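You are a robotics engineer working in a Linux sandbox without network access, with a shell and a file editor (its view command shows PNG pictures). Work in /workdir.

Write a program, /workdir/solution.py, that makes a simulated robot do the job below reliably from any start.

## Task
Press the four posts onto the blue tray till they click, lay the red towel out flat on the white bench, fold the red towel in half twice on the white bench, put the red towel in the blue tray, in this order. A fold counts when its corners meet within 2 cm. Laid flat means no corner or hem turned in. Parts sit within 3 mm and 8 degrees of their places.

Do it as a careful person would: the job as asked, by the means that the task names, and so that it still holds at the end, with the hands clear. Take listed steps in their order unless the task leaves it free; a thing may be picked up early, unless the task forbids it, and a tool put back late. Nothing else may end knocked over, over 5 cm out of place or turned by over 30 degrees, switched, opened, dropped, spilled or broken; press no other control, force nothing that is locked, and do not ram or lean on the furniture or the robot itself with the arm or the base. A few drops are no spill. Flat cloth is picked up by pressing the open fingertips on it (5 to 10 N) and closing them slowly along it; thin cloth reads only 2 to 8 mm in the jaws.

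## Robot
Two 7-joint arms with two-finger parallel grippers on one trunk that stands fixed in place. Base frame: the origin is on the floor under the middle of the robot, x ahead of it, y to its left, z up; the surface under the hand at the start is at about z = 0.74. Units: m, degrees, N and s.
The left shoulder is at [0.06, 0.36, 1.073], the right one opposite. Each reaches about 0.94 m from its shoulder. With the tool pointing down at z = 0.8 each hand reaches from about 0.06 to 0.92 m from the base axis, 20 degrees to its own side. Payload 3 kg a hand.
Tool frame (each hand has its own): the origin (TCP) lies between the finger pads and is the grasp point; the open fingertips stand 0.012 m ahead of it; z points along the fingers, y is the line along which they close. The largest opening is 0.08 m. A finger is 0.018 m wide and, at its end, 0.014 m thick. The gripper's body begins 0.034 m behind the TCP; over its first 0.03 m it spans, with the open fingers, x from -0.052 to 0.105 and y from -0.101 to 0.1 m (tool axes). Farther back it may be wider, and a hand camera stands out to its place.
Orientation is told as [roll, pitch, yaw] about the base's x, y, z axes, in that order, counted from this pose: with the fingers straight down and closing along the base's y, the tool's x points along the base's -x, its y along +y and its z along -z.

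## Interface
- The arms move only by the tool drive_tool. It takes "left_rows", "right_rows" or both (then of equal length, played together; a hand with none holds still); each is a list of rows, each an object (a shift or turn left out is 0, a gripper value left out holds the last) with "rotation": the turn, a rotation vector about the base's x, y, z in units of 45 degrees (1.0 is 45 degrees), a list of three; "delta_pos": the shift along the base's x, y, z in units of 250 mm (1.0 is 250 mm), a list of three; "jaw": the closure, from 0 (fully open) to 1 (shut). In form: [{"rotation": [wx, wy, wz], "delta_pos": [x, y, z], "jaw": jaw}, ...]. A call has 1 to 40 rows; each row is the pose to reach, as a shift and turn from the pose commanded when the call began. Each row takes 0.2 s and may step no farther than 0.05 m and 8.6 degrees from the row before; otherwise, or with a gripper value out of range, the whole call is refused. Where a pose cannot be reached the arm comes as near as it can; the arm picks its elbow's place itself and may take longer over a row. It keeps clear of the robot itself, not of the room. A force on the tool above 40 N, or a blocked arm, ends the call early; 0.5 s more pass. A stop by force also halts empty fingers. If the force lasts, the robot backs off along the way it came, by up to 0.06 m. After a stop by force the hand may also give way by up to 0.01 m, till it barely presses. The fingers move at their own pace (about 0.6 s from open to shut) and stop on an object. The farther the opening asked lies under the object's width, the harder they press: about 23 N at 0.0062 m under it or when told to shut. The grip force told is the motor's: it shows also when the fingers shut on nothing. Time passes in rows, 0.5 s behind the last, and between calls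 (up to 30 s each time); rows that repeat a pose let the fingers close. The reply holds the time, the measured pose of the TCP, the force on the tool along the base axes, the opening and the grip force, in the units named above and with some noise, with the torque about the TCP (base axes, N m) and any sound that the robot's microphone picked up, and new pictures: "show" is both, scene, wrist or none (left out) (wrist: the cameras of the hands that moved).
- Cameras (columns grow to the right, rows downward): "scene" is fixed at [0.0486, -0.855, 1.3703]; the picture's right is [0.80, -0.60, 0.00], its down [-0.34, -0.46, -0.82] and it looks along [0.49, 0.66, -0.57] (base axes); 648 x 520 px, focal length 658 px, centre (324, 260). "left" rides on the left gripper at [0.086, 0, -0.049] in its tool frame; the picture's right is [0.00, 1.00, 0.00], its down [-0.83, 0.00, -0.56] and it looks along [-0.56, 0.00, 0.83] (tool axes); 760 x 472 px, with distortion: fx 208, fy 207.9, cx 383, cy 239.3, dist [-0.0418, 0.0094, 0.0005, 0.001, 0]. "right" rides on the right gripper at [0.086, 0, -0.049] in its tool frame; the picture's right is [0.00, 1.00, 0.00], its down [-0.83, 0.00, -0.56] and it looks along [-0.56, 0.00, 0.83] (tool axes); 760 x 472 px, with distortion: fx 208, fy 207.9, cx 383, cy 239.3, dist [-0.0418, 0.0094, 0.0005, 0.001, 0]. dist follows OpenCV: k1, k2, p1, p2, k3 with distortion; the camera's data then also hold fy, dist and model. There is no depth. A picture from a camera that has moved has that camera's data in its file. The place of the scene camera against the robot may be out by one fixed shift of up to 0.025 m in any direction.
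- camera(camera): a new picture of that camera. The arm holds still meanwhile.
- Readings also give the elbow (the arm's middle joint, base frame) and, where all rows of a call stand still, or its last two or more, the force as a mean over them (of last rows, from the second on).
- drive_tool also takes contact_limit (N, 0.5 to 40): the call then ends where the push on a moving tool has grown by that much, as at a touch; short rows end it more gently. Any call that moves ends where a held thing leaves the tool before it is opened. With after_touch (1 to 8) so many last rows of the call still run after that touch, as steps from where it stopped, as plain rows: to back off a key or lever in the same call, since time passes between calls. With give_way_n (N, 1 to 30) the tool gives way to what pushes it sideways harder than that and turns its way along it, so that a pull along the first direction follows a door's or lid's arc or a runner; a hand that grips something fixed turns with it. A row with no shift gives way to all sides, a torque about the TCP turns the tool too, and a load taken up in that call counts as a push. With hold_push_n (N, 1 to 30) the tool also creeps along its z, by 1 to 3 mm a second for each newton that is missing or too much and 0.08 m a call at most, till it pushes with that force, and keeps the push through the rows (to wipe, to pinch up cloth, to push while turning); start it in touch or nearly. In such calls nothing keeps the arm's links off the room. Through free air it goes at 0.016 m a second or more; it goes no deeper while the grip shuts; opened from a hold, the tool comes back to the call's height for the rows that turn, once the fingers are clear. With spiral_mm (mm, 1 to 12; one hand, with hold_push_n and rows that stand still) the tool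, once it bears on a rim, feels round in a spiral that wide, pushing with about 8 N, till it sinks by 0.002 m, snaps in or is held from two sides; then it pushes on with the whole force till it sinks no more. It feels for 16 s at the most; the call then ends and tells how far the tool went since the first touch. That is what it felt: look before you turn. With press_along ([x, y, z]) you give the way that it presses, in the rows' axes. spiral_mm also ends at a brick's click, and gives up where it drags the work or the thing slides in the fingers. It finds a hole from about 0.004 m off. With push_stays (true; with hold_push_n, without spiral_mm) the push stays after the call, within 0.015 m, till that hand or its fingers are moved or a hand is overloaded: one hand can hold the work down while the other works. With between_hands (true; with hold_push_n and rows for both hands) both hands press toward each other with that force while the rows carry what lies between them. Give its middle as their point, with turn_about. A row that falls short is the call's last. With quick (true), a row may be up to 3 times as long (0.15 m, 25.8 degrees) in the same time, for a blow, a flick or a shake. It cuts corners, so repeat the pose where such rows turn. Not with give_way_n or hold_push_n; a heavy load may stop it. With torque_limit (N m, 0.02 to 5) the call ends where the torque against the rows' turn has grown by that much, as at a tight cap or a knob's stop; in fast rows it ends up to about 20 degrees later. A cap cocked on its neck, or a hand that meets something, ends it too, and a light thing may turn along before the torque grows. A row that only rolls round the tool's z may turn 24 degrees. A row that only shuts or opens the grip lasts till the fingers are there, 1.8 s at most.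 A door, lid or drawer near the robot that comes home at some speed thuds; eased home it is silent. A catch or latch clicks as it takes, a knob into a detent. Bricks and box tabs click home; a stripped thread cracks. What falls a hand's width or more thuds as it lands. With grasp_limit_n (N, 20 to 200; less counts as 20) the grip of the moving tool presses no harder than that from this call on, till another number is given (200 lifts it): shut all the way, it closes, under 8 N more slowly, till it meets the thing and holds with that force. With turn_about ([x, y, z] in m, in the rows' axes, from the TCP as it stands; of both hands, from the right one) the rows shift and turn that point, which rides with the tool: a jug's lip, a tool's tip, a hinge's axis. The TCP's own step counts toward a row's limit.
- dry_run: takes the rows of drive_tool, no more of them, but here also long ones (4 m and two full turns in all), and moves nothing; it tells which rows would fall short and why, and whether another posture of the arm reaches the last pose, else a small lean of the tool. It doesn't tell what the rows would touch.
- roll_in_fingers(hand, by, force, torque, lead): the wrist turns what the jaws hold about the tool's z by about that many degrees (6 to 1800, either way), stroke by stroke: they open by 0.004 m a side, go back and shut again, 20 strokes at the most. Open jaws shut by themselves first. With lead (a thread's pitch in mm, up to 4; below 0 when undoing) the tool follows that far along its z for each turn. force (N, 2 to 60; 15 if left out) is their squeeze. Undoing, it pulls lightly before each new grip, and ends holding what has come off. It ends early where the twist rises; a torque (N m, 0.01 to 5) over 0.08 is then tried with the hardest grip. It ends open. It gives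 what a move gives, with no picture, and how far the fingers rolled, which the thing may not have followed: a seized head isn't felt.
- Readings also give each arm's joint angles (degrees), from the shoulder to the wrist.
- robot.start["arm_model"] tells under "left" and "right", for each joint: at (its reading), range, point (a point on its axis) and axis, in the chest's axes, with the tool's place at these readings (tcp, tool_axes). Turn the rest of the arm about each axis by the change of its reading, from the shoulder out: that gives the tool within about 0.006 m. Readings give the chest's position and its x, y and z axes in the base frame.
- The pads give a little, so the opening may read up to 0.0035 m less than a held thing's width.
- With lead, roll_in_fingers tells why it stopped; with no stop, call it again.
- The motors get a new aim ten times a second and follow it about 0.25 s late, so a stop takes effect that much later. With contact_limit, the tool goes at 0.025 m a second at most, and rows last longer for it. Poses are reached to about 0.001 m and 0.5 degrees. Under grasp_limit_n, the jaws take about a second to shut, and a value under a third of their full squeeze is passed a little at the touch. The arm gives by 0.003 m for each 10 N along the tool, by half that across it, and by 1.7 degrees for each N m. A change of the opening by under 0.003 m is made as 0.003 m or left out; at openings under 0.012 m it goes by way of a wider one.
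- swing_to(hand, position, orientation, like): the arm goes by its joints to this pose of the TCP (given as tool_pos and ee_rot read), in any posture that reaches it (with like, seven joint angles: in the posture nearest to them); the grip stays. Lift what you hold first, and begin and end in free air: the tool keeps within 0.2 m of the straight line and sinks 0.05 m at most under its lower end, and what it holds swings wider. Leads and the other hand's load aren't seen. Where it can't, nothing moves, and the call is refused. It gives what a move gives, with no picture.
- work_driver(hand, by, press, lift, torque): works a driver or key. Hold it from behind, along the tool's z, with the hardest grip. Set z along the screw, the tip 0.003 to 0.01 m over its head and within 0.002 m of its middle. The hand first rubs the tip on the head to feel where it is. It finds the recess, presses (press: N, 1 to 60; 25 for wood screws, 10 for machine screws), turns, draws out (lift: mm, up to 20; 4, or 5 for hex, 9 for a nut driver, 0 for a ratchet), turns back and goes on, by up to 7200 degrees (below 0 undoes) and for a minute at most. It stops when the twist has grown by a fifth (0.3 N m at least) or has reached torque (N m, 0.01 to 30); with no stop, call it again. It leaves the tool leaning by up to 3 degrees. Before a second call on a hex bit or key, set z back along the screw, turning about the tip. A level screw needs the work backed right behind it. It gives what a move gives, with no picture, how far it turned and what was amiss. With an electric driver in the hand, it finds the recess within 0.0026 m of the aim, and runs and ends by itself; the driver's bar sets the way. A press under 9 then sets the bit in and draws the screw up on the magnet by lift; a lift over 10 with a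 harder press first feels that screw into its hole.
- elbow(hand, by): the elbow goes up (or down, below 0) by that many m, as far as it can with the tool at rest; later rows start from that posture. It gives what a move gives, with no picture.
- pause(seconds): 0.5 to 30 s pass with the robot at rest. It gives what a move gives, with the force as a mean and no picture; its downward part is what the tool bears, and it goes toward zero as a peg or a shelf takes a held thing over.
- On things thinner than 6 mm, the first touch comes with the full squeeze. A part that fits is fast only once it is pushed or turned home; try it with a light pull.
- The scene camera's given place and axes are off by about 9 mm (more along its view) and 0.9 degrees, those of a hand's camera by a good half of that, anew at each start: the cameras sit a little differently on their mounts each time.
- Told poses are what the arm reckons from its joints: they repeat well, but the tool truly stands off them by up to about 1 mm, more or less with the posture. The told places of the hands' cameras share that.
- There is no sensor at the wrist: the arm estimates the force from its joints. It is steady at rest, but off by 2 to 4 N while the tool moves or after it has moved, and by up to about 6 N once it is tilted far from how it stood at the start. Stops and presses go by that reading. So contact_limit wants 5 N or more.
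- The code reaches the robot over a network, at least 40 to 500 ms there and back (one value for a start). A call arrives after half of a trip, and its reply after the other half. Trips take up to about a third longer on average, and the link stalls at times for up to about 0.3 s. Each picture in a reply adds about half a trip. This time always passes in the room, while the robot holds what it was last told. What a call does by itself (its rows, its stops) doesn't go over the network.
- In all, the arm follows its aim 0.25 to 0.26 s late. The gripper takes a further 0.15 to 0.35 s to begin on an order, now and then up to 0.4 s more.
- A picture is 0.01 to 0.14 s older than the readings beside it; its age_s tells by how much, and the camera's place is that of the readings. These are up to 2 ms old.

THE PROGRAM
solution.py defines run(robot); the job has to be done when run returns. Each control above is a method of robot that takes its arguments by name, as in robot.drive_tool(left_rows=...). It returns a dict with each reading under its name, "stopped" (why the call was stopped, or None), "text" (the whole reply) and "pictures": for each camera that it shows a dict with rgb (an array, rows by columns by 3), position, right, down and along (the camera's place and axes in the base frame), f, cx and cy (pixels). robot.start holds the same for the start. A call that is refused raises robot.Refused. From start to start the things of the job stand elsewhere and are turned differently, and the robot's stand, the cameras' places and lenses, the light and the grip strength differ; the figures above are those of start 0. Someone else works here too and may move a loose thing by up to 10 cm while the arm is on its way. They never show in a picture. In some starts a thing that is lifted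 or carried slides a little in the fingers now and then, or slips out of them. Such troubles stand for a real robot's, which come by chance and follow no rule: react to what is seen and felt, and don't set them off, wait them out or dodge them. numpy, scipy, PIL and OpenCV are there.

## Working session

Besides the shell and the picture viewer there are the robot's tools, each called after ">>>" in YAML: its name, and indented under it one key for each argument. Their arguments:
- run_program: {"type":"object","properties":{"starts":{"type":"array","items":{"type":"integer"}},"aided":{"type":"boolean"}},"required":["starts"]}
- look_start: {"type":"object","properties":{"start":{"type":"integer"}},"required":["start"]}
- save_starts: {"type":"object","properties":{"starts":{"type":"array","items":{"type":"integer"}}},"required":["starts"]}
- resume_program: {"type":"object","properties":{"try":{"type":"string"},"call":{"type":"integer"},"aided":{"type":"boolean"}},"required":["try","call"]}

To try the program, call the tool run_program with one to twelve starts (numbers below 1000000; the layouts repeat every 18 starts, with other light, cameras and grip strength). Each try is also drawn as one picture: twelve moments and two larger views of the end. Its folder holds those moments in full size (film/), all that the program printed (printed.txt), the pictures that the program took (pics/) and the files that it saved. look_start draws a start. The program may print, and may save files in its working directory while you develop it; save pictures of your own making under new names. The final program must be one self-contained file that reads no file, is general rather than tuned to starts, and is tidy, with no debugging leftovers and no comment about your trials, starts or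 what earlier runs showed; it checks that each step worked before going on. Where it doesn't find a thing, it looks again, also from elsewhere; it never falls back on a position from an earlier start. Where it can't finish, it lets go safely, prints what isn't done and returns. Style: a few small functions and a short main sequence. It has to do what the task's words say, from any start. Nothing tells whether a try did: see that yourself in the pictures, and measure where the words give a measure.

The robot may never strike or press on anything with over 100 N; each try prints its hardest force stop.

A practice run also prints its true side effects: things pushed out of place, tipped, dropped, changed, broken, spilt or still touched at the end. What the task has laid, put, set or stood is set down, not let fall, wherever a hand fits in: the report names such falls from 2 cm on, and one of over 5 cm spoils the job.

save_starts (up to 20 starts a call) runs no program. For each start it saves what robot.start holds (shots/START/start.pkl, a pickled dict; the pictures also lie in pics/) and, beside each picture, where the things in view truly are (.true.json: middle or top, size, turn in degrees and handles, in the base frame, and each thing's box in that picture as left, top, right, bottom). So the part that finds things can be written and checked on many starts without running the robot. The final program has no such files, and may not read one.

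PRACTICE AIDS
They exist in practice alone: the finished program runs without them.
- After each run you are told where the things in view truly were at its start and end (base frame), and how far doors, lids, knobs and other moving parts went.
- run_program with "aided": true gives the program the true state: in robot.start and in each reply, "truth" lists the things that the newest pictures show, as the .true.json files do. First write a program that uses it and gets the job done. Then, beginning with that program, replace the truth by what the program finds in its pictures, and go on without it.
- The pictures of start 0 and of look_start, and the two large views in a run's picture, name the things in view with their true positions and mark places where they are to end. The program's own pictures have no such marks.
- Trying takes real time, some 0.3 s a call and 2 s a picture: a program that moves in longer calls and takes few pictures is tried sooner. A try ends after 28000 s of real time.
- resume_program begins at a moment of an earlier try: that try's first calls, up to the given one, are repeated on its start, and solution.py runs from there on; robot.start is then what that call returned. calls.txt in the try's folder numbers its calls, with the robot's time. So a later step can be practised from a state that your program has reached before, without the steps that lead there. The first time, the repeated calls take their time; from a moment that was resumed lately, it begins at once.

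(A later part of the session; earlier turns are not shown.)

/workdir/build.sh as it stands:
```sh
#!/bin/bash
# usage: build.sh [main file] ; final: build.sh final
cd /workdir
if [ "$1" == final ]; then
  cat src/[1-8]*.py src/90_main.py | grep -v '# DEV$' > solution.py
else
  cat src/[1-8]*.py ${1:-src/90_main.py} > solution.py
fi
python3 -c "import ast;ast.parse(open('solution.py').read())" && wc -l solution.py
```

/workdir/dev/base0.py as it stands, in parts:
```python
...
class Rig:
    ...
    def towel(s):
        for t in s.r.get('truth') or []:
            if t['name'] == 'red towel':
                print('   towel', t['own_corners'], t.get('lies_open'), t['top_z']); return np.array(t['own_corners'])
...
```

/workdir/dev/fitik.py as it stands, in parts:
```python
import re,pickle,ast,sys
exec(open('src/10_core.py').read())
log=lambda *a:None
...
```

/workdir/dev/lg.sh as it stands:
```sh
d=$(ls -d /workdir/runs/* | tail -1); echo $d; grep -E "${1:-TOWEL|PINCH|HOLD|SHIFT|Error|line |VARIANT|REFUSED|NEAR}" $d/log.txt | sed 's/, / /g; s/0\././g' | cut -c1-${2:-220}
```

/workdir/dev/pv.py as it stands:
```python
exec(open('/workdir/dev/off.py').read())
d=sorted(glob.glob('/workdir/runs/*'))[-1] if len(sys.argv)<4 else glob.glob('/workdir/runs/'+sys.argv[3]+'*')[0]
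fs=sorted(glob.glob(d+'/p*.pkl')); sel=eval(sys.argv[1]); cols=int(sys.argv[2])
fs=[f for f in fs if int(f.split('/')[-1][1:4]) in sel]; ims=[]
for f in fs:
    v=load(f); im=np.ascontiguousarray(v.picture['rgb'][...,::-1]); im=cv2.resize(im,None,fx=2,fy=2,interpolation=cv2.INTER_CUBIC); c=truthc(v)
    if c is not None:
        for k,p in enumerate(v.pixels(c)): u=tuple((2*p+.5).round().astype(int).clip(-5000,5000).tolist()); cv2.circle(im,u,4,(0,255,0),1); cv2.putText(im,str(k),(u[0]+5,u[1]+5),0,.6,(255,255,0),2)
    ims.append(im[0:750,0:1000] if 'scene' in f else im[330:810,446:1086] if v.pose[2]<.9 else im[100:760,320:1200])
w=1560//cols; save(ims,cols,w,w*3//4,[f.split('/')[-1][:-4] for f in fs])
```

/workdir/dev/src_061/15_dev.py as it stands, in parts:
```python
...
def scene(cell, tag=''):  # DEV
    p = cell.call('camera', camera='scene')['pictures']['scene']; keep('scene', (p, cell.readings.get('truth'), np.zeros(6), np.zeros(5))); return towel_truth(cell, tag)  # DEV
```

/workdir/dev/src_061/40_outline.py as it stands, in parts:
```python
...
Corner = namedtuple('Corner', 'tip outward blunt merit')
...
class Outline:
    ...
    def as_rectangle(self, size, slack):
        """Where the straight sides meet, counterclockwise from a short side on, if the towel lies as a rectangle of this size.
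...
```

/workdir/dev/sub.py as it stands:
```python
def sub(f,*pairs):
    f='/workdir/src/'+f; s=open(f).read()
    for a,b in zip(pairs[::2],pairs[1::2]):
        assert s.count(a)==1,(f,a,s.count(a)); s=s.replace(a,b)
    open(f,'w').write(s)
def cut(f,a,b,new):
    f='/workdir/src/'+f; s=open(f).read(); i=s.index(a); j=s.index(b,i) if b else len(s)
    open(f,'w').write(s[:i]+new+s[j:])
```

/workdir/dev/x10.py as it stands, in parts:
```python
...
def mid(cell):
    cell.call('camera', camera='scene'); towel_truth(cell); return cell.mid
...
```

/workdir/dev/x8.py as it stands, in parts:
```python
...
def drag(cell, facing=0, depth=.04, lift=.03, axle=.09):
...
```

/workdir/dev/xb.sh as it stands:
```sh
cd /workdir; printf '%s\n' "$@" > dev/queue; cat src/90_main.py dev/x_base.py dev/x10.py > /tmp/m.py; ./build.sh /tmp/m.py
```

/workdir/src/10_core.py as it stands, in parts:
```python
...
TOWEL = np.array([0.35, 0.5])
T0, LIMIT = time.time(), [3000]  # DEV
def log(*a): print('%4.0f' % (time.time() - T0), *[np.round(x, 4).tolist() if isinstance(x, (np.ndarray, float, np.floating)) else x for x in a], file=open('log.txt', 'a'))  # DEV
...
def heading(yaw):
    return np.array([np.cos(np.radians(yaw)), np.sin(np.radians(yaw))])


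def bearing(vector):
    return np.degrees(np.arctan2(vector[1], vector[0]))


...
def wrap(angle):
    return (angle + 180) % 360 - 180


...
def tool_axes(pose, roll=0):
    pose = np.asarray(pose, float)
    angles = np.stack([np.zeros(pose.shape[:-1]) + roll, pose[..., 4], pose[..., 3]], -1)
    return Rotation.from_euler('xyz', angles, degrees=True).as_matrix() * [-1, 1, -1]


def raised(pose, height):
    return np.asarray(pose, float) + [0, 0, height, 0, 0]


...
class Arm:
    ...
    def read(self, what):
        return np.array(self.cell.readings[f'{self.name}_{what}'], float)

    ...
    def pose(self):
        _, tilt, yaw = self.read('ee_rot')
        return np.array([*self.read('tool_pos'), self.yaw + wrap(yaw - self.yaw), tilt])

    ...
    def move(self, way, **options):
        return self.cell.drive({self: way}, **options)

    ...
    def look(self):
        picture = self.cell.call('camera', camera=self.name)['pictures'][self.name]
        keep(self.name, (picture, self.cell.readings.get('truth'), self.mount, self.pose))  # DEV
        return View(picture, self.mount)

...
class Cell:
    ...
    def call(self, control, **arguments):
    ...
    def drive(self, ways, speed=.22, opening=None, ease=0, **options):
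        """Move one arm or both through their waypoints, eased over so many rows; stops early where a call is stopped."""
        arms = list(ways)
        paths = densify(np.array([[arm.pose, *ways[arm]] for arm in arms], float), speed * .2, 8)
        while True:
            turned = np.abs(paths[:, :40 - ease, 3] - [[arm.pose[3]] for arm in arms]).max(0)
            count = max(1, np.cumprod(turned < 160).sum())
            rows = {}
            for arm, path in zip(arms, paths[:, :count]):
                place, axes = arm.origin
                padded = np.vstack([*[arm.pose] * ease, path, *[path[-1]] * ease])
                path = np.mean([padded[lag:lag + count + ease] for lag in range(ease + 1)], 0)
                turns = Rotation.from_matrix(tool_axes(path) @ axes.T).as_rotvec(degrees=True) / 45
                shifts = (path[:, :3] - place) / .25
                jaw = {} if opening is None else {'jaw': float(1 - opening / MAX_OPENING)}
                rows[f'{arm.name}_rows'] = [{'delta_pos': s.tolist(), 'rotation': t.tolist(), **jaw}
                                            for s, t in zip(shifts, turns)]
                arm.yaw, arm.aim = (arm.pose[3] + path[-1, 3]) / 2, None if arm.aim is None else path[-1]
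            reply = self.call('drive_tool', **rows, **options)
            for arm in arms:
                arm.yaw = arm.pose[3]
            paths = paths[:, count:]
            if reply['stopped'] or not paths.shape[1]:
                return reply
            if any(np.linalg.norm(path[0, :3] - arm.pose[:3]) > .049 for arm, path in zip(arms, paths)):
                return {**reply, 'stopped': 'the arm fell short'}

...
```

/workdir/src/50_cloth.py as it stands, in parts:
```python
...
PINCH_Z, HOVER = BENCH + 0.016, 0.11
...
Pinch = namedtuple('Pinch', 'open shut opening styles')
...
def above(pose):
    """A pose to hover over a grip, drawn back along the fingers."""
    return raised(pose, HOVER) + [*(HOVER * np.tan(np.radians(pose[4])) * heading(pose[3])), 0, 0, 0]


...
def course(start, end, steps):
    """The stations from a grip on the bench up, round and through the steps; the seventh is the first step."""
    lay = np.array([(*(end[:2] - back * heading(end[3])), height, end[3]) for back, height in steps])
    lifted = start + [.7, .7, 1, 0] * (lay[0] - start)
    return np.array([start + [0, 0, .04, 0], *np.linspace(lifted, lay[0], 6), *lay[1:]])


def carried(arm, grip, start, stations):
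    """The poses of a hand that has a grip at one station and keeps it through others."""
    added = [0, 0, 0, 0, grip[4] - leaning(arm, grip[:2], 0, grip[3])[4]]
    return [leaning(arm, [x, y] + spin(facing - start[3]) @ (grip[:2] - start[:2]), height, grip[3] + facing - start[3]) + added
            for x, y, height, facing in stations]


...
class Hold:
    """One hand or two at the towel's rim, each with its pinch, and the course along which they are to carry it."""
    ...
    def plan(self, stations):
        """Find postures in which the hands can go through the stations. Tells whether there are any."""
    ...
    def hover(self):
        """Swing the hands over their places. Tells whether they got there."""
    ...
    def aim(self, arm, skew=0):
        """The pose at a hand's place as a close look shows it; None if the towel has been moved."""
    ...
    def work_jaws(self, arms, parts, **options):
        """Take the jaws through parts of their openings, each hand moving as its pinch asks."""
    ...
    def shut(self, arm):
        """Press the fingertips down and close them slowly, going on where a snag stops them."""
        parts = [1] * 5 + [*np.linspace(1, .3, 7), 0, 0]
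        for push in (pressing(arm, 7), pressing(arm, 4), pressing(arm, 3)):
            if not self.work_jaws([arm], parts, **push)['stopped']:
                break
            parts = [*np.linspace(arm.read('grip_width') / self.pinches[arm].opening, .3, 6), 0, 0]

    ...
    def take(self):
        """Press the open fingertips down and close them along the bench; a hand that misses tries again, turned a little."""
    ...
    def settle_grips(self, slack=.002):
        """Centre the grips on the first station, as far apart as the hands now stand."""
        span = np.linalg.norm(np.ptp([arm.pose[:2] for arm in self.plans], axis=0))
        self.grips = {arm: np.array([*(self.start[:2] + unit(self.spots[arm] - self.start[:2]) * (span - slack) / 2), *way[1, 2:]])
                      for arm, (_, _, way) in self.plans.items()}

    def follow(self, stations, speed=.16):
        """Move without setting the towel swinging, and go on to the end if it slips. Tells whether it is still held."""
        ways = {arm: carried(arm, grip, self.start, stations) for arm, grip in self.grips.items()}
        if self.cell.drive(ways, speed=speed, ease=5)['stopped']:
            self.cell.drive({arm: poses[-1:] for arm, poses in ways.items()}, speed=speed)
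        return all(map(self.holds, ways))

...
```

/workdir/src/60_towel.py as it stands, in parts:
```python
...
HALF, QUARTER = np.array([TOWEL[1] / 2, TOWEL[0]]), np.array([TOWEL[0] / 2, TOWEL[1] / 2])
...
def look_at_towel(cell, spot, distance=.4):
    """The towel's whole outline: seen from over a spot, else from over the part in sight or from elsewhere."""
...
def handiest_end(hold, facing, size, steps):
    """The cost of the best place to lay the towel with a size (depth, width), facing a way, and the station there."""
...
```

```bash
cd /workdir && cat >> dev/x10.py <<'EOF'
def hang(cell, towel, size, kinds, drag=(.11, .04), closed=None, finals=None, sweep=.025, only=None):
    corners = towel.as_rectangle(size, .04); half = size[1] / 2
    places = []
    for a, b in (corners[1:3], [corners[3], corners[0]]):
        out = bearing(b.tip - a.tip) - 90
        kind = kinds[0] if closed is None or heading(out) @ heading(closed) > 0 else kinds[1]
        places.append((Corner((a.tip + b.tip) / 2, out, .013, 1), kind))
    steps = [(half + drag[0], half + .02), (half + drag[1], half - .035), (half / 2 + drag[1] / 2, half / 2), (.03, .025), (0, .004)]
    options = []
    for right, left in (places, places[::-1]):
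        across = 90 + wrap(bearing(left[0].tip - right[0].tip) - 90)
        for side in (90, -90):
            if abs(across - 90) < 125 and (only is None or heading(across + side) @ heading(only) > .5):
                hold = Hold(cell, {cell.right: right, cell.left: left}, across + side)
                for final in finals or (across,):
                    cost, end = handiest_end(hold, final + side, np.array([half, size[0]]), steps)
                    options.append((cost + ((across - 90) / 120) ** 2, end, hold))
    hold = None
    for _, end, h in sorted(options, key=lambda o: o[0]):
        st = course(h.start, end, steps)
        st[1:7] = np.linspace(h.start + [0, 0, .8 * half, 0], st[6], 6)
        if h.plan(st): hold = h; break
    log('TAKEN', hold.take()); scene(cell, 'taken')
    hold.follow(hold.stations[:7], .16); scene(cell, 'hung')
    hold.follow(hold.stations[6:], .14); scene(cell, 'laid')
    ahead = np.r_[heading(hold.stations[-1, 3]), 0, 0, 0]
    cell.drive({a: [a.pose] * 4 + [raised(a.pose + sweep * ahead, .003), raised(a.pose + sweep * ahead, .04), above(a.pose)] for a in hold.grips}, speed=.1, opening=.02)
    for a in hold.grips: a.look()
    t = look_at_towel(cell, hold.stations[-1, :2] - half / 2 * ahead[:2], .3)
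    return t, hold.stations[-1, 3]
def PB(opening=.04, inset=.016): return Pinch((-inset, 0), (-inset, 0), opening, [(t, tilt, abs(tilt) / 40) for t in (0, 180) for tilt in (0, -12, 12, -24)])
def PC(opening=.04, flap=.034): return Pinch((opening / 2 - flap, 0), (-flap, 0), opening, [(t, tilt, abs(tilt) / 40) for t in (90, -90) for tilt in (0, -12, 12, -24)])
def h12(cell, k1=(PB(),), k2=(PB(.05), PC()), two=True, **k):
    LIMIT[0] = time.time() - T0 + 560
    t = look_at_towel(cell, mid(cell)); t, crease = hang(cell, t, TOWEL, k1, **k); log('STAGE fold1')
    if two: hang(cell, t, HALF, k2, closed=crease); log('STAGE fold2')
EOF
bash dev/xb.sh "h12, {}"
```

```text
1759 solution.py
```

>>> resume_program:
  try: "011_start1"
  call: 161
  aided: true

```text
start 1: the program ran to its end; ended at 430 s after 45 calls; force stops 0; side effects: none; picture: runs/066_start1/film.png
truly, at the start (base frame, m): blue tray middle [0.63, -0.227, 0.755], turned 88.0 degrees; yellow post middle [0.491, 0.0, 0.75], turned -133.0 degrees; yellow post middle [0.749, 0.073, 0.75], turned 139.0 degrees; yellow post middle [0.622, 0.064, 0.75], turned -41.0 degrees; yellow post middle [0.4, -0.058, 0.75], turned 81.0 degrees; red towel middle [0.621, 0.287, 0.761], its own corners [[0.538, 0.173, 0.741], [0.605, 0.211, 0.742], [0.756, 0.262, 0.741], [0.588, 0.446, 0.741]], 24% lying open; white bench top [0.693, 0.17, 0.74], turned 90.0 degrees; towel tray top [0.63, -0.227, 0.745], turned 88.0 degrees; leaflet middle [0.914, -0.182, 0.873], turned -89.0 degrees
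truly, at the end (base frame, m): blue tray middle [0.631, -0.226, 0.755], turned 88.0 degrees; yellow post middle [0.782, -0.344, 0.784], turned -139.0 degrees; yellow post middle [0.474, -0.336, 0.784], turned 48.0 degrees; yellow post middle [0.48, -0.108, 0.784], turned 119.0 degrees; yellow post middle [0.788, -0.116, 0.784], turned 138.0 degrees; red towel middle [0.618, 0.144, 0.751], its own corners [[0.621, 0.105, 0.741], [0.49, 0.132, 0.741], [0.542, 0.0, 0.744], [0.612, -0.014, 0.744]], 30% lying open; white bench top [0.693, 0.17, 0.74], turned 90.0 degrees; towel tray top [0.631, -0.226, 0.745], turned 88.0 degrees; leaflet middle [0.914, -0.182, 0.873], turned -89.0 degrees
```

```bash
cd /workdir; bash dev/lg.sh 'TOWEL|HOLD|PINCH|TAKEN|STAGE|kept|Error|File|RECT|NEAR' 260
```

```text
/workdir/runs/066_start1
   2 TOWEL  [[.762 .512 .747] [.416 .498 .745] [.423 -.009 .749] [.772 .007 .741]] .97 .752 {}
   5 kept 1 left
   5 TOWEL seen [[.762 .512 .747] [.416 .498 .745] [.423 -.009 .749] [.772 .007 .741]] .97 .752 {}
   5 RECT [.3508 .4956 .3404 .5087] .9937 [.0 .0035 .0 .009]
   6 HOLD ['right' 'left'] [.5915 .2527 .0 9.9903] [.5578 .308 .004 9.9903] [.0171 .7929]
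  14 kept 2 right
  15 kept 3 left
  74 PINCH ['right' 'left'] [.0025 .0029]
  74 TAKEN True
  76 kept 4 scene
  76 TOWEL taken [[.77 .492 .747] [.418 .487 .745] [.421 .009 .746] [.775 .022 .741]] .92 .764 {}
 101 kept 5 scene
 101 TOWEL hung [[.747 -.027 .777] [.4 -.048 .773] [.394 -.058 .772] [.744 -.045 .782]] .06 1.033 {'03': 18 '12': 12}
 125 kept 6 scene
 125 TOWEL laid [[.746 .075 .741] [.406 .084 .741] [.388 .062 .745] [.739 .074 .744]] .49 .764 {'03': 7 '12': 28}
 135 kept 7 right
 136 kept 8 left
 143 kept 9 left
 145 kept 10 left
 145 TOWEL seen [[.746 .075 .741] [.406 .084 .741] [.388 .062 .745] [.739 .074 .744]] .5 .754 {'03': 7 '12': 28}
 145 STAGE fold1
 145 RECT [.2532 .3507 .2478 .3529] 1.0131 [.0041 .0 .0 .0012]
 146 HOLD ['right' 'left'] [.5641 .2039 .0 .5135] [.7075 .1238 .004 .5135] [.0 1.2692]
 153 kept 11 right
 155 kept 12 left
 206 PINCH ['right' 'left'] [.0029 .0058]
 206 TAKEN True
 208 kept 13 scene
 208 TOWEL taken [[.733 .08 .741] [.424 .086 .741] [.404 .064 .746] [.73 .084 .743]] .46 .766 {'03': 5 '12': 30}
 237 kept 14 scene
 237 TOWEL hung [[.552 .12 .741] [.453 .111 .741] [.412 -.015 .807] [.448 .01 .797]] .15 .952 {'01': 99 '23': 44}
 266 kept 15 scene
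 266 TOWEL laid [[.621 .105 .741] [.49 .132 .741] [.541 -.002 .743] [.612 -.014 .744]] .29 .775 {'23': 72}
 276 kept 16 right
 277 kept 17 left
 284 kept 18 left
 284 TOWEL seen [[.621 .105 .741] [.49 .132 .741] [.542 .0 .744] [.612 -.014 .744]] .3 .775 {'23': 71}
 284 STAGE fold2
```

```bash
cd /workdir && python3 dev/pv.py '[4,5,6,7,8,10,13,14,15,16,17,18]' 4
```

```text
(no output)
```

View /workdir/v/a.png

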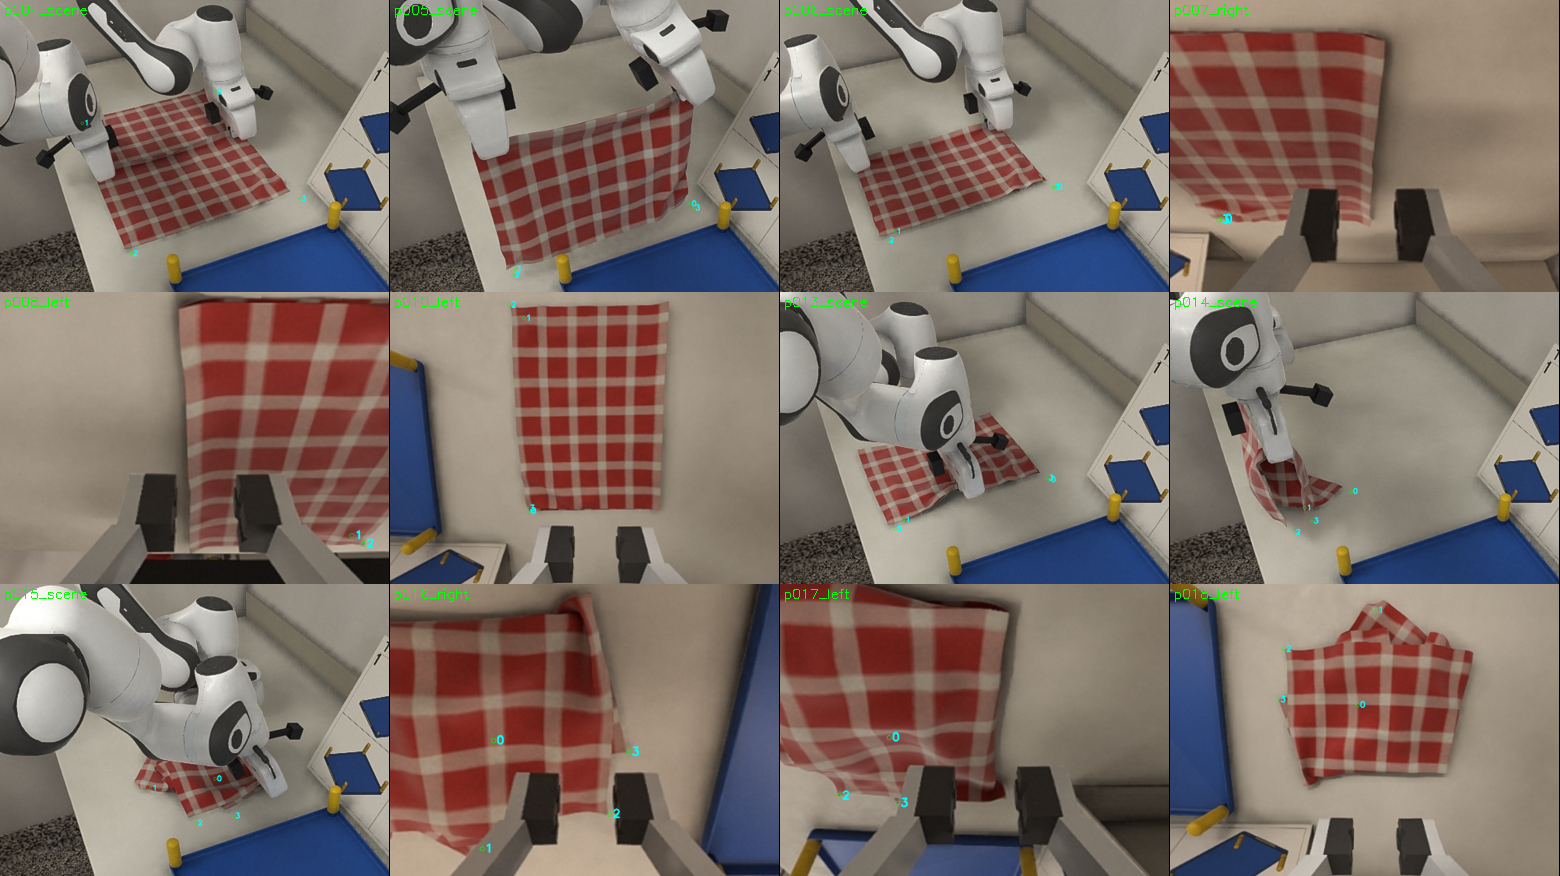

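```bash
cd /workdir && tail -48 runs/066_start1/calls.txt | cut -c1-110 | head -30; grep -n ' t ' runs/066_start1/log.txt | sed -n 12,24p | cut -c1-200
```

```text
159 322.4 s swing_to
160 325.5 s swing_to
161 325.6 s camera
162 325.8 s camera
163 327.1 s swing_to
164 327.2 s camera
165 332.9 s swing_to
166 335.4 s swing_to
167 335.6 s camera
168 335.8 s camera
169 337.2 s drive_tool
170 339.2 s drive_tool
171 348.4 s drive_tool
172 358.0 s drive_tool
173 359.0 s drive_tool
174 359.1 s camera
175 364.2 s drive_tool
176 364.3 s camera
177 370.0 s drive_tool
178 370.1 s camera
179 373.3 s drive_tool
180 373.4 s camera
181 373.6 s camera
182 376.6 s swing_to
183 381.2 s swing_to
184 381.3 s camera
185 382.4 s swing_to
186 382.6 s camera
187 386.1 s swing_to
188 390.3 s swing_to
29:  99   t 364.2 left [0.7205, -0.0497, 1.0267, 180.6, 24.2] F [-0.1, -1.6, -0.3] w 0.0029 8.3 q [3.0, 42.0, 44.0, 80.0, -52.0, 55.0, -120.0]
30:  99   t 364.2 right [0.4085, -0.0551, 1.0267, 2.1, -0.2] F [0.1, -0.1, 0.1] w 0.0025 36.9 q [29.0, -12.0, 12.0, 138.0, 3.0, 53.0, 37.0]
33: 124   t 370.0 left [0.7132, 0.3111, 0.7601, 180.6, 0.4] F [1.3, -1.4, -0.5] w 0.0029 8.4 q [-30.0, 55.0, 38.0, 98.0, -47.0, 44.0, -148.0]
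34: 124   t 370.0 right [0.4018, 0.3057, 0.76, 1.6, -8.8] F [-0.6, -1.0, 1.4] w 0.0025 37.2 q [58.0, 59.0, 8.0, 75.0, -21.0, 44.0, 75.0]
37: 133   t 373.3 left [0.7117, 0.311, 0.87, 180.6, 0.3] F [-0.5, 0.3, -1.0] w 0.0198 0.1 q [-36.0, 44.0, 46.0, 102.0, -39.0, 52.0, -152.0]
38: 133   t 373.3 right [0.3851, 0.3053, 0.8694, 1.5, -8.9] F [-0.5, -0.9, -0.3] w 0.0205 0.0 q [58.0, 46.0, 9.0, 82.0, -19.0, 50.0, 75.0]
42: 138   t 376.6 right [0.4201, -0.2772, 1.0498, 0.0, 15.0] F [-0.8, 0.2, -0.8] w 0.0205 0.1 q [10.0, -21.0, 2.0, 142.0, 4.0, 74.0, 10.0]
44: 142   t 381.2 left [0.6376, 0.1833, 0.9575, 360.0, 24.9] F [2.1, -0.2, -0.2] w 0.0198 0.1 q [25.0, 32.0, -13.0, 89.0, 12.0, 85.0, 9.0]
47: 144   t 382.4 left [0.641, 0.1938, 1.0069, -0.2, 24.9] F [-0.7, -0.5, -2.7] w 0.0198 0.0 q [21.0, 29.0, -9.0, 85.0, 9.0, 91.0, 10.0]
55: 149   t 386.1 left [0.564, 0.3043, 0.8656, -88.6, 0.0] F [0.5, -0.2, -0.8] w 0.0198 0.0 q [-0.0, 13.0, 6.0, 136.0, -3.0, 31.0, -80.0]
56: 152   t 390.3 right [0.5604, 0.1038, 0.866, -179.3, 2.1] F [0.0, 0.0, 0.7] w 0.0205 0.0 q [43.0, 37.0, 0.0, 97.0, -2.0, 45.0, -136.0]
61: 156   t 392.1 left [0.564, 0.3045, 0.8655, -88.5, 0.0] F [-0.5, -0.6, 0.2] w 0.0497 0.1 q [-0.0, 13.0, 6.0, 136.0, -3.0, 31.0, -80.0]
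62: 156   t 392.1 right [0.5603, 0.1037, 0.8661, -179.4, 2.1] F [-0.1, -0.1, 0.6] w 0.0403 0.1 q [43.0, 37.0, 0.0, 97.0, -2.0, 45.0, -136.0]
```

```bash
cd /workdir && cat >> dev/x10.py <<'EOF'
def land(cell, variants, way=90.9, tilt=(24, -8)):
    LIMIT[0] = time.time() - T0 + 500
    P0 = {a: a.pose for a in (cell.left, cell.right)}; h0 = cell.left.pose[2] - PINCH_Z
    at = lambda a, d, h: P0[a] + [*(d * heading(way)), h - h0, 0, (h / h0 - 1) * (tilt[0] if a.side > 0 else -tilt[1])]
    for v in variants:
        rows = {}
        for a in P0:
            path = np.array([at(a, d, h) for d, h in v]); place, axes = a.origin
            turns = Rotation.from_matrix(tool_axes(path) @ axes.T).as_rotvec(degrees=True) / 45
            rows[f'{a.name}_rows'] = [{'delta_pos': s.tolist(), 'rotation': t.tolist()} for s, t in zip((path[:, :3] - place) / .25, turns)]
        cell.call('drive_tool', **rows, quick=True); scene(cell, 'laid')
        if v is not variants[-1]:
            cell.drive({a: [at(a, .15, .2), at(a, 0, h0)] for a in P0}, speed=.14, ease=5); cell.call('pause', seconds=1.5); scene(cell, 'hung')
FAST = [(.1, .235), (.2, .17), (.28, .1), (.33, .05), (.355, .02), (.365, .006), (.365, .006)]
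BRUSH = [(.04, .25), (.085, .235), (.13, .22), (.175, .2), (.21, .17), (.24, .135), (.27, .1), (.3, .065), (.335, .03), (.365, .006), (.365, .006)]
SLOW = [(.365 * p, .275 - .269 * p) for p in np.linspace(0, 1, 18)[1:]]
EOF
bash dev/xb.sh "land, dict(variants=[FAST, FAST[:], BRUSH, BRUSH[:], SLOW])"
```

```text
1775 solution.py
```

>>> resume_program:
  try: "066_start1"
  call: 176
  aided: true

```text
start 1: the program ran to its end; ended at 408 s after 22 calls; force stops 0; side effects: drying towel is still touched; picture: runs/067_start1/film.png
truly, at the start (base frame, m): blue tray middle [0.63, -0.227, 0.755], turned 88.0 degrees; yellow post middle [0.491, 0.0, 0.75], turned -133.0 degrees; yellow post middle [0.749, 0.073, 0.75], turned 139.0 degrees; yellow post middle [0.622, 0.064, 0.75], turned -41.0 degrees; yellow post middle [0.4, -0.058, 0.75], turned 81.0 degrees; red towel middle [0.621, 0.287, 0.761], its own corners [[0.538, 0.173, 0.741], [0.605, 0.211, 0.742], [0.756, 0.262, 0.741], [0.588, 0.446, 0.741]], 24% lying open; white bench top [0.693, 0.17, 0.74], turned 90.0 degrees; towel tray top [0.63, -0.227, 0.745], turned 88.0 degrees; leaflet middle [0.914, -0.182, 0.873], turned -89.0 degrees
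truly, at the end (base frame, m): blue tray middle [0.631, -0.226, 0.755], turned 88.0 degrees; yellow post middle [0.782, -0.344, 0.784], turned -139.0 degrees; yellow post middle [0.474, -0.336, 0.784], turned 48.0 degrees; yellow post middle [0.48, -0.108, 0.784], turned 119.0 degrees; yellow post middle [0.788, -0.116, 0.784], turned 138.0 degrees; red towel middle [0.564, 0.199, 0.743], its own corners [[0.744, 0.079, 0.741], [0.387, 0.081, 0.743], [0.382, 0.076, 0.746], [0.738, 0.077, 0.742]], 49% lying open; white bench top [0.693, 0.17, 0.74], turned 90.0 degrees; towel tray top [0.631, -0.226, 0.745], turned 88.0 degrees
```

```bash
cd /workdir; bash dev/lg.sh 'TOWEL|HOLD|PINCH|TAKEN|STAGE|kept|Error|File|RECT|NEAR|stopp|Refus| t ' 200
```

```text
/workdir/runs/067_start1
  87   t 366.4 left [.7147 .3158 .7625 -179.3 .7] F [1.4 -1.3 1.3] w .0025 8.2 q [-3.0 54.0 38.0 98.0 -46.0 44.0 -148.0]
  87   t 366.4 right [.4027 .3105 .7625 1.8 -7.8] F [.6 .3 1.1] w .0025 36.6 q [56.0 6.0 12.0 72.0 -24.0 46.0 76.0]
  88 kept 1 scene
  88 TOWEL laid [[.746 .078 .741] [.39 .075 .741] [.388 .069 .747] [.741 .08 .743]] .49 .766 {'03': 5 '12': 6}
 107   t 371.5 left [.7195 -.0499 1.0256 -179.6 24.5] F [.3 1.2 -2.1] w .0025 8.5 q [3.0 42.0 43.0 81.0 -52.0 55.0 -119.0]
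 107   t 371.5 right [.4084 -.0554 1.026 2.0 -.6] F [-.8 -.4 -.3] w .0025 36.2 q [27.0 -12.0 14.0 139.0 3.0 52.0 37.0]
 113 kept 2 scene
 113 TOWEL hung [[.752 -.044 .774] [.399 -.054 .771] [.394 -.065 .772] [.746 -.047 .781]] .06 1.032 {'03': 7 '12': 12}
 121   t 375.9 left [.7147 .3154 .7628 -179.6 .6] F [-.2 .8 .4] w .0025 7.8 q [-31.0 55.0 39.0 98.0 -47.0 44.0 -149.0]
 121   t 375.9 right [.403 .3101 .7639 2.5 -7.7] F [-.3 .3 1.3] w .0025 36.9 q [56.0 6.0 11.0 73.0 -23.0 46.0 75.0]
 122 kept 3 scene
 122 TOWEL laid [[.745 .078 .741] [.388 .077 .743] [.385 .073 .747] [.739 .079 .744]] .49 .767 {'03': 6 '12': 5}
 140   t 381.1 left [.72 -.0502 1.0261 -179.5 24.2] F [.8 -.6 .1] w .0025 8.3 q [3.0 42.0 44.0 8.0 -52.0 55.0 -119.0]
 140   t 381.1 right [.4077 -.0552 1.0254 2.0 -.1] F [-1.0 -.5 .2] w .0025 36.7 q [27.0 -12.0 14.0 139.0 3.0 53.0 37.0]
 149 kept 4 scene
 149 TOWEL hung [[.752 -.04 .774] [.4 -.051 .771] [.395 -.061 .771] [.746 -.049 .781]] .06 1.032 {'03': 11 '12': 11}
 161   t 386.2 left [.7142 .3155 .7624 -179.3 .7] F [1.1 .4 -.5] w .0025 8.0 q [-3.0 54.0 37.0 98.0 -46.0 43.0 -149.0]
 161   t 386.2 right [.4022 .3092 .7637 1.8 -8.1] F [-.8 -.8 2.7] w .0025 36.6 q [56.0 6.0 12.0 73.0 -24.0 46.0 76.0]
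 163 kept 5 scene
 163 TOWEL laid [[.746 .077 .741] [.389 .076 .743] [.386 .073 .747] [.74 .078 .743]] .49 .766 {'03': 6 '12': 4}
 181   t 391.4 left [.72 -.0502 1.0259 -179.5 24.1] F [.3 -.2 -2.3] w .0025 7.6 q [3.0 42.0 43.0 8.0 -51.0 54.0 -12.0]
 181   t 391.4 right [.4085 -.0545 1.0262 2.4 -.1] F [.4 -.2 -1.2] w .0025 37.1 q [26.0 -12.0 15.0 138.0 4.0 53.0 36.0]
 187 kept 6 scene
 187 TOWEL hung [[.753 -.039 .775] [.4 -.051 .771] [.396 -.061 .772] [.747 -.048 .781]] .06 1.033 {'03': 11 '12': 11}
 199   t 396.6 left [.7139 .3152 .7616 -179.7 .9] F [1.8 -.2 -1.5] w .0025 7.9 q [-3.0 54.0 37.0 98.0 -46.0 43.0 -149.0]
 199   t 396.6 right [.4022 .3111 .7639 1.8 -8.1] F [-1.7 -.7 3.9] w .0025 37.3 q [55.0 6.0 12.0 73.0 -25.0 46.0 76.0]
 200 kept 7 scene
 200 TOWEL laid [[.745 .079 .741] [.388 .079 .743] [.384 .076 .747] [.739 .077 .743]] .49 .766 {'03': 6 '12': 5}
 224   t 401.8 left [.7207 -.0501 1.0274 -179.5 24.0] F [.5 .8 -.4] w .0025 7.9 q [4.0 42.0 42.0 8.0 -51.0 55.0 -12.0]
 224   t 401.8 right [.4095 -.0563 1.0251 2.4 -.1] F [-.9 1.1 -.2] w .0025 37.0 q [23.0 -12.0 17.0 138.0 4.0 53.0 36.0]
 230 kept 8 scene
 230 TOWEL hung [[.754 -.034 .776] [.402 -.05 .771] [.397 -.06 .771] [.748 -.044 .782]] .06 1.034 {'03': 12 '12': 11}
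 250   t 408.2 left [.7145 .3147 .7622 -179.3 .9] F [.8 -.4 -.3] w .0025 7.8 q [-3.0 54.0 38.0 98.0 -46.0 43.0 -148.0]
 250   t 408.2 right [.402 .3107 .7642 1.8 -8.3] F [-1.2 -1.1 4.4] w .0025 37.0 q [55.0 6.0 13.0 73.0 -26.0 46.0 77.0]
 252 kept 9 scene
 252 TOWEL laid [[.744 .079 .741] [.387 .081 .743] [.383 .076 .746] [.738 .077 .742]] .49 .767 {'03': 6 '12': 6}
```

```bash
cd /workdir && python3 - <<'EOF'
exec(open('/workdir/dev/sub.py').read())
import re
s=open('dev/x10.py').read()
s=s.replace("steps = [(half + drag[0], half + .02), (half + drag[1], half - .035), (half / 2 + drag[1] / 2, half / 2), (.03, .025), (0, .004)]",
 "d = half; steps = [(d + .115, d + .025), (d + .015, d - .015), (.66 * d, .68 * d), (.34 * d, .4 * d), (.14 * d, .2 * d), (.01, .02), (0, .006)]")
s=s.replace("hold.follow(hold.stations[6:], .14); scene(cell, 'laid')","cell.call('pause', seconds=1); cell.drive({a: carried(a, g, hold.start, hold.stations[7:]) for a, g in hold.grips.items()}, speed=.7, quick=True); scene(cell, 'laid')")
s+='''
def h2(cell, k2, closed=91, free=False, **k):
    LIMIT[0] = time.time() - T0 + 400
    if free:
        ahead = np.r_[heading(closed), 0, 0, 0]; sweep = .025
        cell.drive({a: [a.pose] * 4 + [raised(a.pose + sweep * ahead, .003), raised(a.pose + sweep * ahead, .04), above(a.pose)] for a in (cell.left, cell.right)}, speed=.1, opening=.02)
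    t = look_at_towel(cell, mid(cell), .33); hang(cell, t, HALF, k2, closed=closed, **k); log('STAGE fold2')
'''
open('dev/x10.py','w').write(s)
s=open('src/10_core.py').read()
s=s.replace("speed * .2, 8)","speed * .2, 24 if options.get('quick') else 8)")
open('src/10_core.py','w').write(s)
EOF
tail -24 runs/067_start1/calls.txt | head -5; bash dev/xb.sh "h2, dict(k2=(PB(.05), PC(.058, .05)), free=True)"
```

```text
175 364.2 s drive_tool
176 364.3 s camera
177 366.4 s drive_tool
178 366.5 s camera
179 371.5 s drive_tool
1782 solution.py
```

>>> resume_program:
  try: "067_start1"
  call: 178
  aided: true

```text
start 1: the program ran to its end; ended at 424 s after 26 calls; force stops 0; side effects: none; picture: runs/068_start1/film.png
truly, at the start (base frame, m): blue tray middle [0.63, -0.227, 0.755], turned 88.0 degrees; yellow post middle [0.491, 0.0, 0.75], turned -133.0 degrees; yellow post middle [0.749, 0.073, 0.75], turned 139.0 degrees; yellow post middle [0.622, 0.064, 0.75], turned -41.0 degrees; yellow post middle [0.4, -0.058, 0.75], turned 81.0 degrees; red towel middle [0.621, 0.287, 0.761], its own corners [[0.538, 0.173, 0.741], [0.605, 0.211, 0.742], [0.756, 0.262, 0.741], [0.588, 0.446, 0.741]], 24% lying open; white bench top [0.693, 0.17, 0.74], turned 90.0 degrees; towel tray top [0.63, -0.227, 0.745], turned 88.0 degrees; leaflet middle [0.914, -0.182, 0.873], turned -89.0 degrees
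truly, at the end (base frame, m): blue tray middle [0.631, -0.226, 0.755], turned 88.0 degrees; yellow post middle [0.782, -0.344, 0.784], turned -139.0 degrees; yellow post middle [0.474, -0.336, 0.784], turned 48.0 degrees; yellow post middle [0.48, -0.108, 0.784], turned 119.0 degrees; yellow post middle [0.788, -0.116, 0.784], turned 138.0 degrees; red towel middle [0.656, 0.109, 0.747], its own corners [[0.621, -0.031, 0.744], [0.589, 0.021, 0.741], [0.563, -0.02, 0.746], [0.655, -0.022, 0.741]], 28% lying open; white bench top [0.693, 0.17, 0.74], turned 90.0 degrees; towel tray top [0.631, -0.226, 0.745], turned 88.0 degrees; leaflet middle [0.914, -0.182, 0.873], turned -89.0 degrees
```

```bash
cd /workdir; bash dev/lg.sh 'TOWEL|HOLD|PINCH|TAKEN|STAGE|kept|Error|File|RECT|NEAR|stopp|Refus' 200; python3 dev/pv.py 'range(1,13)' 4
```

```text
/workdir/runs/068_start1
  28 TOWEL  [[.746 .078 .741] [.39 .075 .742] [.388 .069 .748] [.741 .08 .743]] .5 .755 {'03': 5 '12': 6}
  38 kept 1 left
  39 TOWEL seen [[.746 .078 .741] [.39 .075 .742] [.388 .069 .748] [.741 .08 .743]] .5 .755 {'03': 5 '12': 6}
  39 RECT [.2536 .3493 .2501 .3533] 1.0144 [.0024 .0 .0 .0]
  39 HOLD ['right' 'left'] [.5648 .2177 .0 .5303] [.7075 .1238 .006 .5303] [.028 1.292]
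  50 kept 2 right
  52 kept 3 left
 134 PINCH ['right' 'left'] [.0036 .0058]
 134 TAKEN True
 136 kept 4 scene
 136 TOWEL taken [[.735 .084 .741] [.405 .08 .742] [.403 .075 .745] [.726 .085 .744]] .44 .778 {'03': 9 '12': 5}
 179 kept 5 scene
 179 TOWEL hung [[.431 -.015 .802] [.403 -.003 .815] [.391 -.017 .821] [.446 -.006 .824]] .13 .969 {'01': 30 '02': 40 '03': 17 '12': 18 '13': 43 '23': 56}
 214 kept 6 scene
 214 TOWEL laid [[.607 -.029 .746] [.574 .025 .741] [.544 -.015 .744] [.647 -.018 .743]] .26 .779 {'01': 63 '02': 65 '03': 41 '12': 50 '13': 85}
 235 kept 7 right
 237 kept 8 left
 246 kept 9 left
 246 TOWEL seen [[.621 -.031 .744] [.589 .021 .741] [.563 -.02 .746] [.655 -.022 .741]] .28 .77 {'01': 61 '02': 59 '03': 35 '12': 49 '13': 79 '23': 92}
 246 STAGE fold2
```

View /workdir/v/a.png

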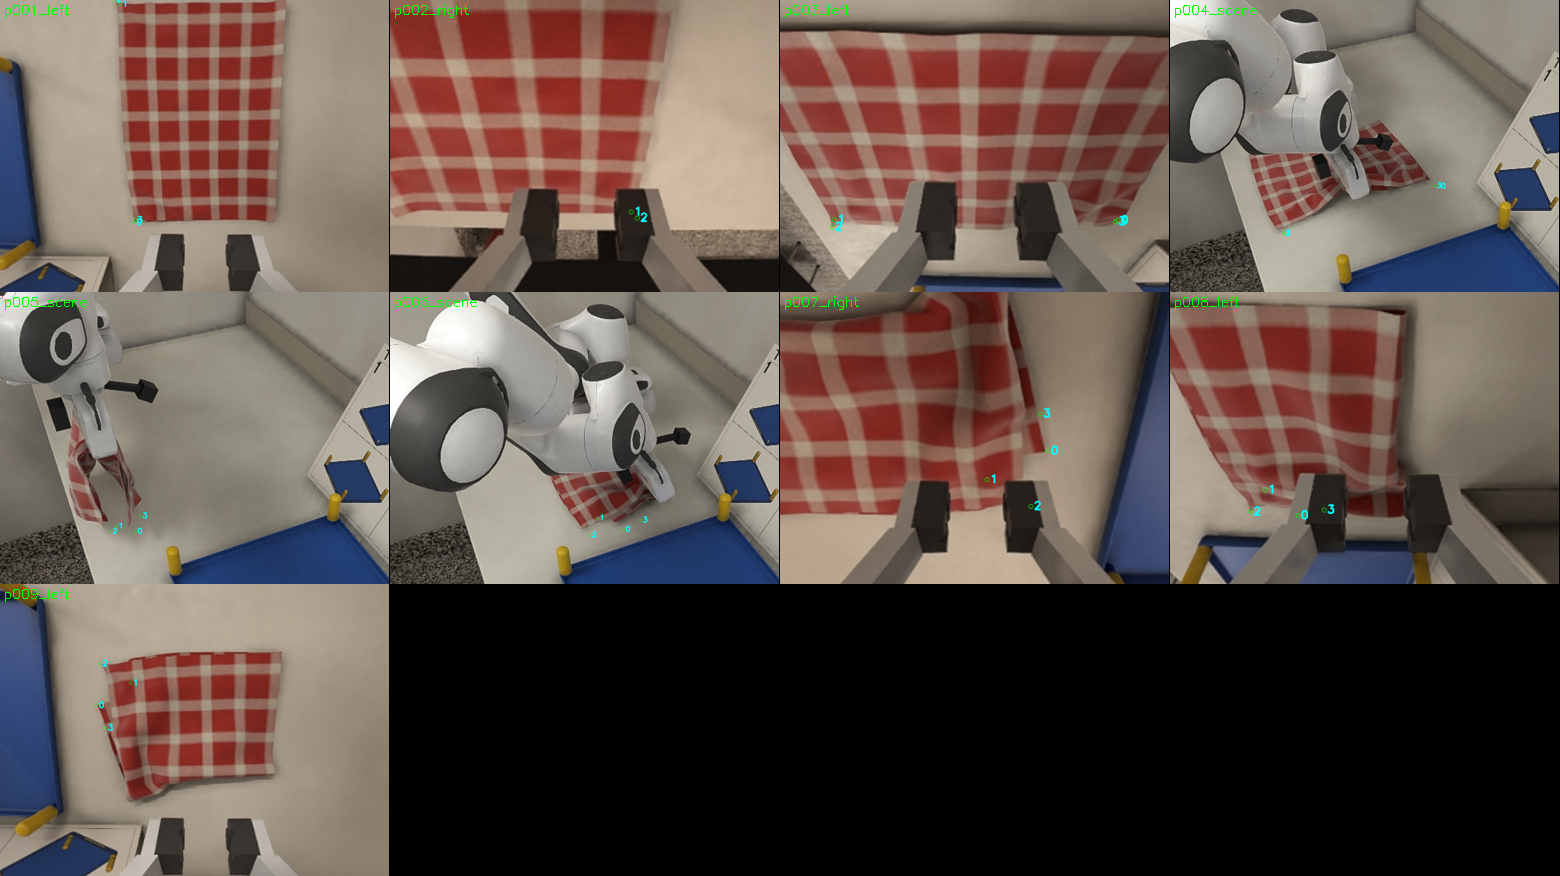

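```bash
cd /workdir && python3 - <<'EOF'
s=open('dev/x10.py').read()
s=s.replace("log('TAKEN', hold.take()); scene(cell, 'taken')","""if closed is None or lead is None: log('TAKEN', hold.take())
    else:
        hold.hover(); A = max(hold.plans, key=lambda a: heading(hold.corners[a].outward) @ heading(closed)); B = A.other
        grips = {a: hold.aim(a) for a in (A, B)}; hold.work_jaws(grips, [1])
        A.move([raised(grips[A], .03), raised(grips[A], .006)], speed=.1); hold.shut(A); A.move([raised(A.pose, lead)], speed=.06)
        B.look(); scene(cell, 'ridge')
        B.move([raised(grips[B], .03), raised(grips[B], .006)], speed=.1); hold.shut(B); B.move([raised(B.pose, .03)], speed=.06)
        log('PINCH', np.array([a.read('grip_width') for a in (A, B)])); hold.settle_grips()
    scene(cell, 'taken')""").replace("sweep=.025, only=None):","sweep=.025, only=None, lead=None):")
open('dev/x10.py','w').write(s)
EOF
tail -28 runs/068_start1/calls.txt | head -9; bash dev/xb.sh "h2, dict(k2=(PB(.07), PB(.06,.012)), lead=.04)"
```

```text
177 366.4 s drive_tool
178 366.5 s camera
179 370.3 s drive_tool
180 370.4 s camera
181 373.2 s swing_to
182 377.8 s swing_to
183 377.9 s camera
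184 381.3 s swing_to
185 385.3 s swing_to
1790 solution.py
```

>>> resume_program:
  try: "068_start1"
  call: 180
  aided: true

```text
start 1: the program ran to its end; ended at 422 s after 29 calls; force stops 0; side effects: none; picture: runs/069_start1/film.png
truly, at the start (base frame, m): blue tray middle [0.63, -0.227, 0.755], turned 88.0 degrees; yellow post middle [0.491, 0.0, 0.75], turned -133.0 degrees; yellow post middle [0.749, 0.073, 0.75], turned 139.0 degrees; yellow post middle [0.622, 0.064, 0.75], turned -41.0 degrees; yellow post middle [0.4, -0.058, 0.75], turned 81.0 degrees; red towel middle [0.621, 0.287, 0.761], its own corners [[0.538, 0.173, 0.741], [0.605, 0.211, 0.742], [0.756, 0.262, 0.741], [0.588, 0.446, 0.741]], 24% lying open; white bench top [0.693, 0.17, 0.74], turned 90.0 degrees; towel tray top [0.63, -0.227, 0.745], turned 88.0 degrees; leaflet middle [0.914, -0.182, 0.873], turned -89.0 degrees
truly, at the end (base frame, m): blue tray middle [0.631, -0.226, 0.755], turned 88.0 degrees; yellow post middle [0.782, -0.344, 0.784], turned -139.0 degrees; yellow post middle [0.474, -0.336, 0.784], turned 48.0 degrees; yellow post middle [0.48, -0.108, 0.784], turned 119.0 degrees; yellow post middle [0.788, -0.116, 0.784], turned 138.0 degrees; red towel middle [0.676, 0.123, 0.744], its own corners [[0.584, 0.001, 0.744], [0.593, -0.002, 0.744], [0.594, -0.005, 0.751], [0.616, -0.002, 0.741]], 27% lying open; white bench top [0.693, 0.17, 0.74], turned 90.0 degrees; towel tray top [0.631, -0.226, 0.745], turned 88.0 degrees; leaflet middle [0.914, -0.182, 0.873], turned -89.0 degrees
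```

```bash
cd /workdir; bash dev/lg.sh 'TOWEL|HOLD|PINCH|TAKEN|STAGE|kept|Error|File|RECT|NEAR|stopp|Refus' 200; python3 dev/pv.py 'range(1,13)' 4
```

```text
/workdir/runs/069_start1
  30 TOWEL  [[.746 .078 .741] [.39 .075 .742] [.388 .069 .748] [.741 .08 .743]] .5 .755 {'03': 5 '12': 6}
  42 kept 1 left
  42 TOWEL seen [[.746 .078 .741] [.39 .075 .742] [.388 .069 .748] [.741 .08 .743]] .5 .755 {'03': 5 '12': 6}
  42 RECT [.2539 .3493 .2493 .3527] 1.0142 [.0019 .0 .0 .0]
  42 HOLD ['right' 'left'] [.565 .1986 .0 .4713] [.7225 .1237 .006 .4713] [.0589 .8696]
  51 kept 2 left
  52 kept 3 right
  95 kept 4 right
  98 kept 5 scene
  98 TOWEL ridge [[.741 .108 .741] [.396 .104 .742] [.393 .1 .748] [.737 .111 .743]] .44 .807 {'03': 5 '12': 5}
 146 PINCH [.004 .004]
 148 kept 6 scene
 148 TOWEL taken [[.711 .086 .741] [.425 .085 .742] [.423 .08 .747] [.707 .09 .743]] .39 .807 {'03': 6 '12': 5}
 184 kept 7 scene
 184 TOWEL hung [[.417 .003 .788] [.424 -.001 .799] [.416 -.007 .799] [.451 .006 .802]] .06 .974 {'01': 8 '02': 10 '03': 34 '12': 10 '13': 28 '23': 37}
 207 kept 8 scene
 207 TOWEL laid [[.577 -.002 .742] [.586 -.005 .744] [.581 -.008 .749] [.61 -.004 .741]] .22 .783 {'01': 9 '02': 7 '03': 33 '12': 6 '13': 24 '23': 29}
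 223 kept 9 right
 225 kept 10 left
 232 kept 11 left
 232 TOWEL seen [[.584 .001 .744] [.593 -.002 .744] [.594 -.005 .751] [.616 -.002 .741]] .27 .763 {'01': 9 '02': 12 '03': 32 '12': 3 '13': 23 '23': 22}
 232 STAGE fold2
```

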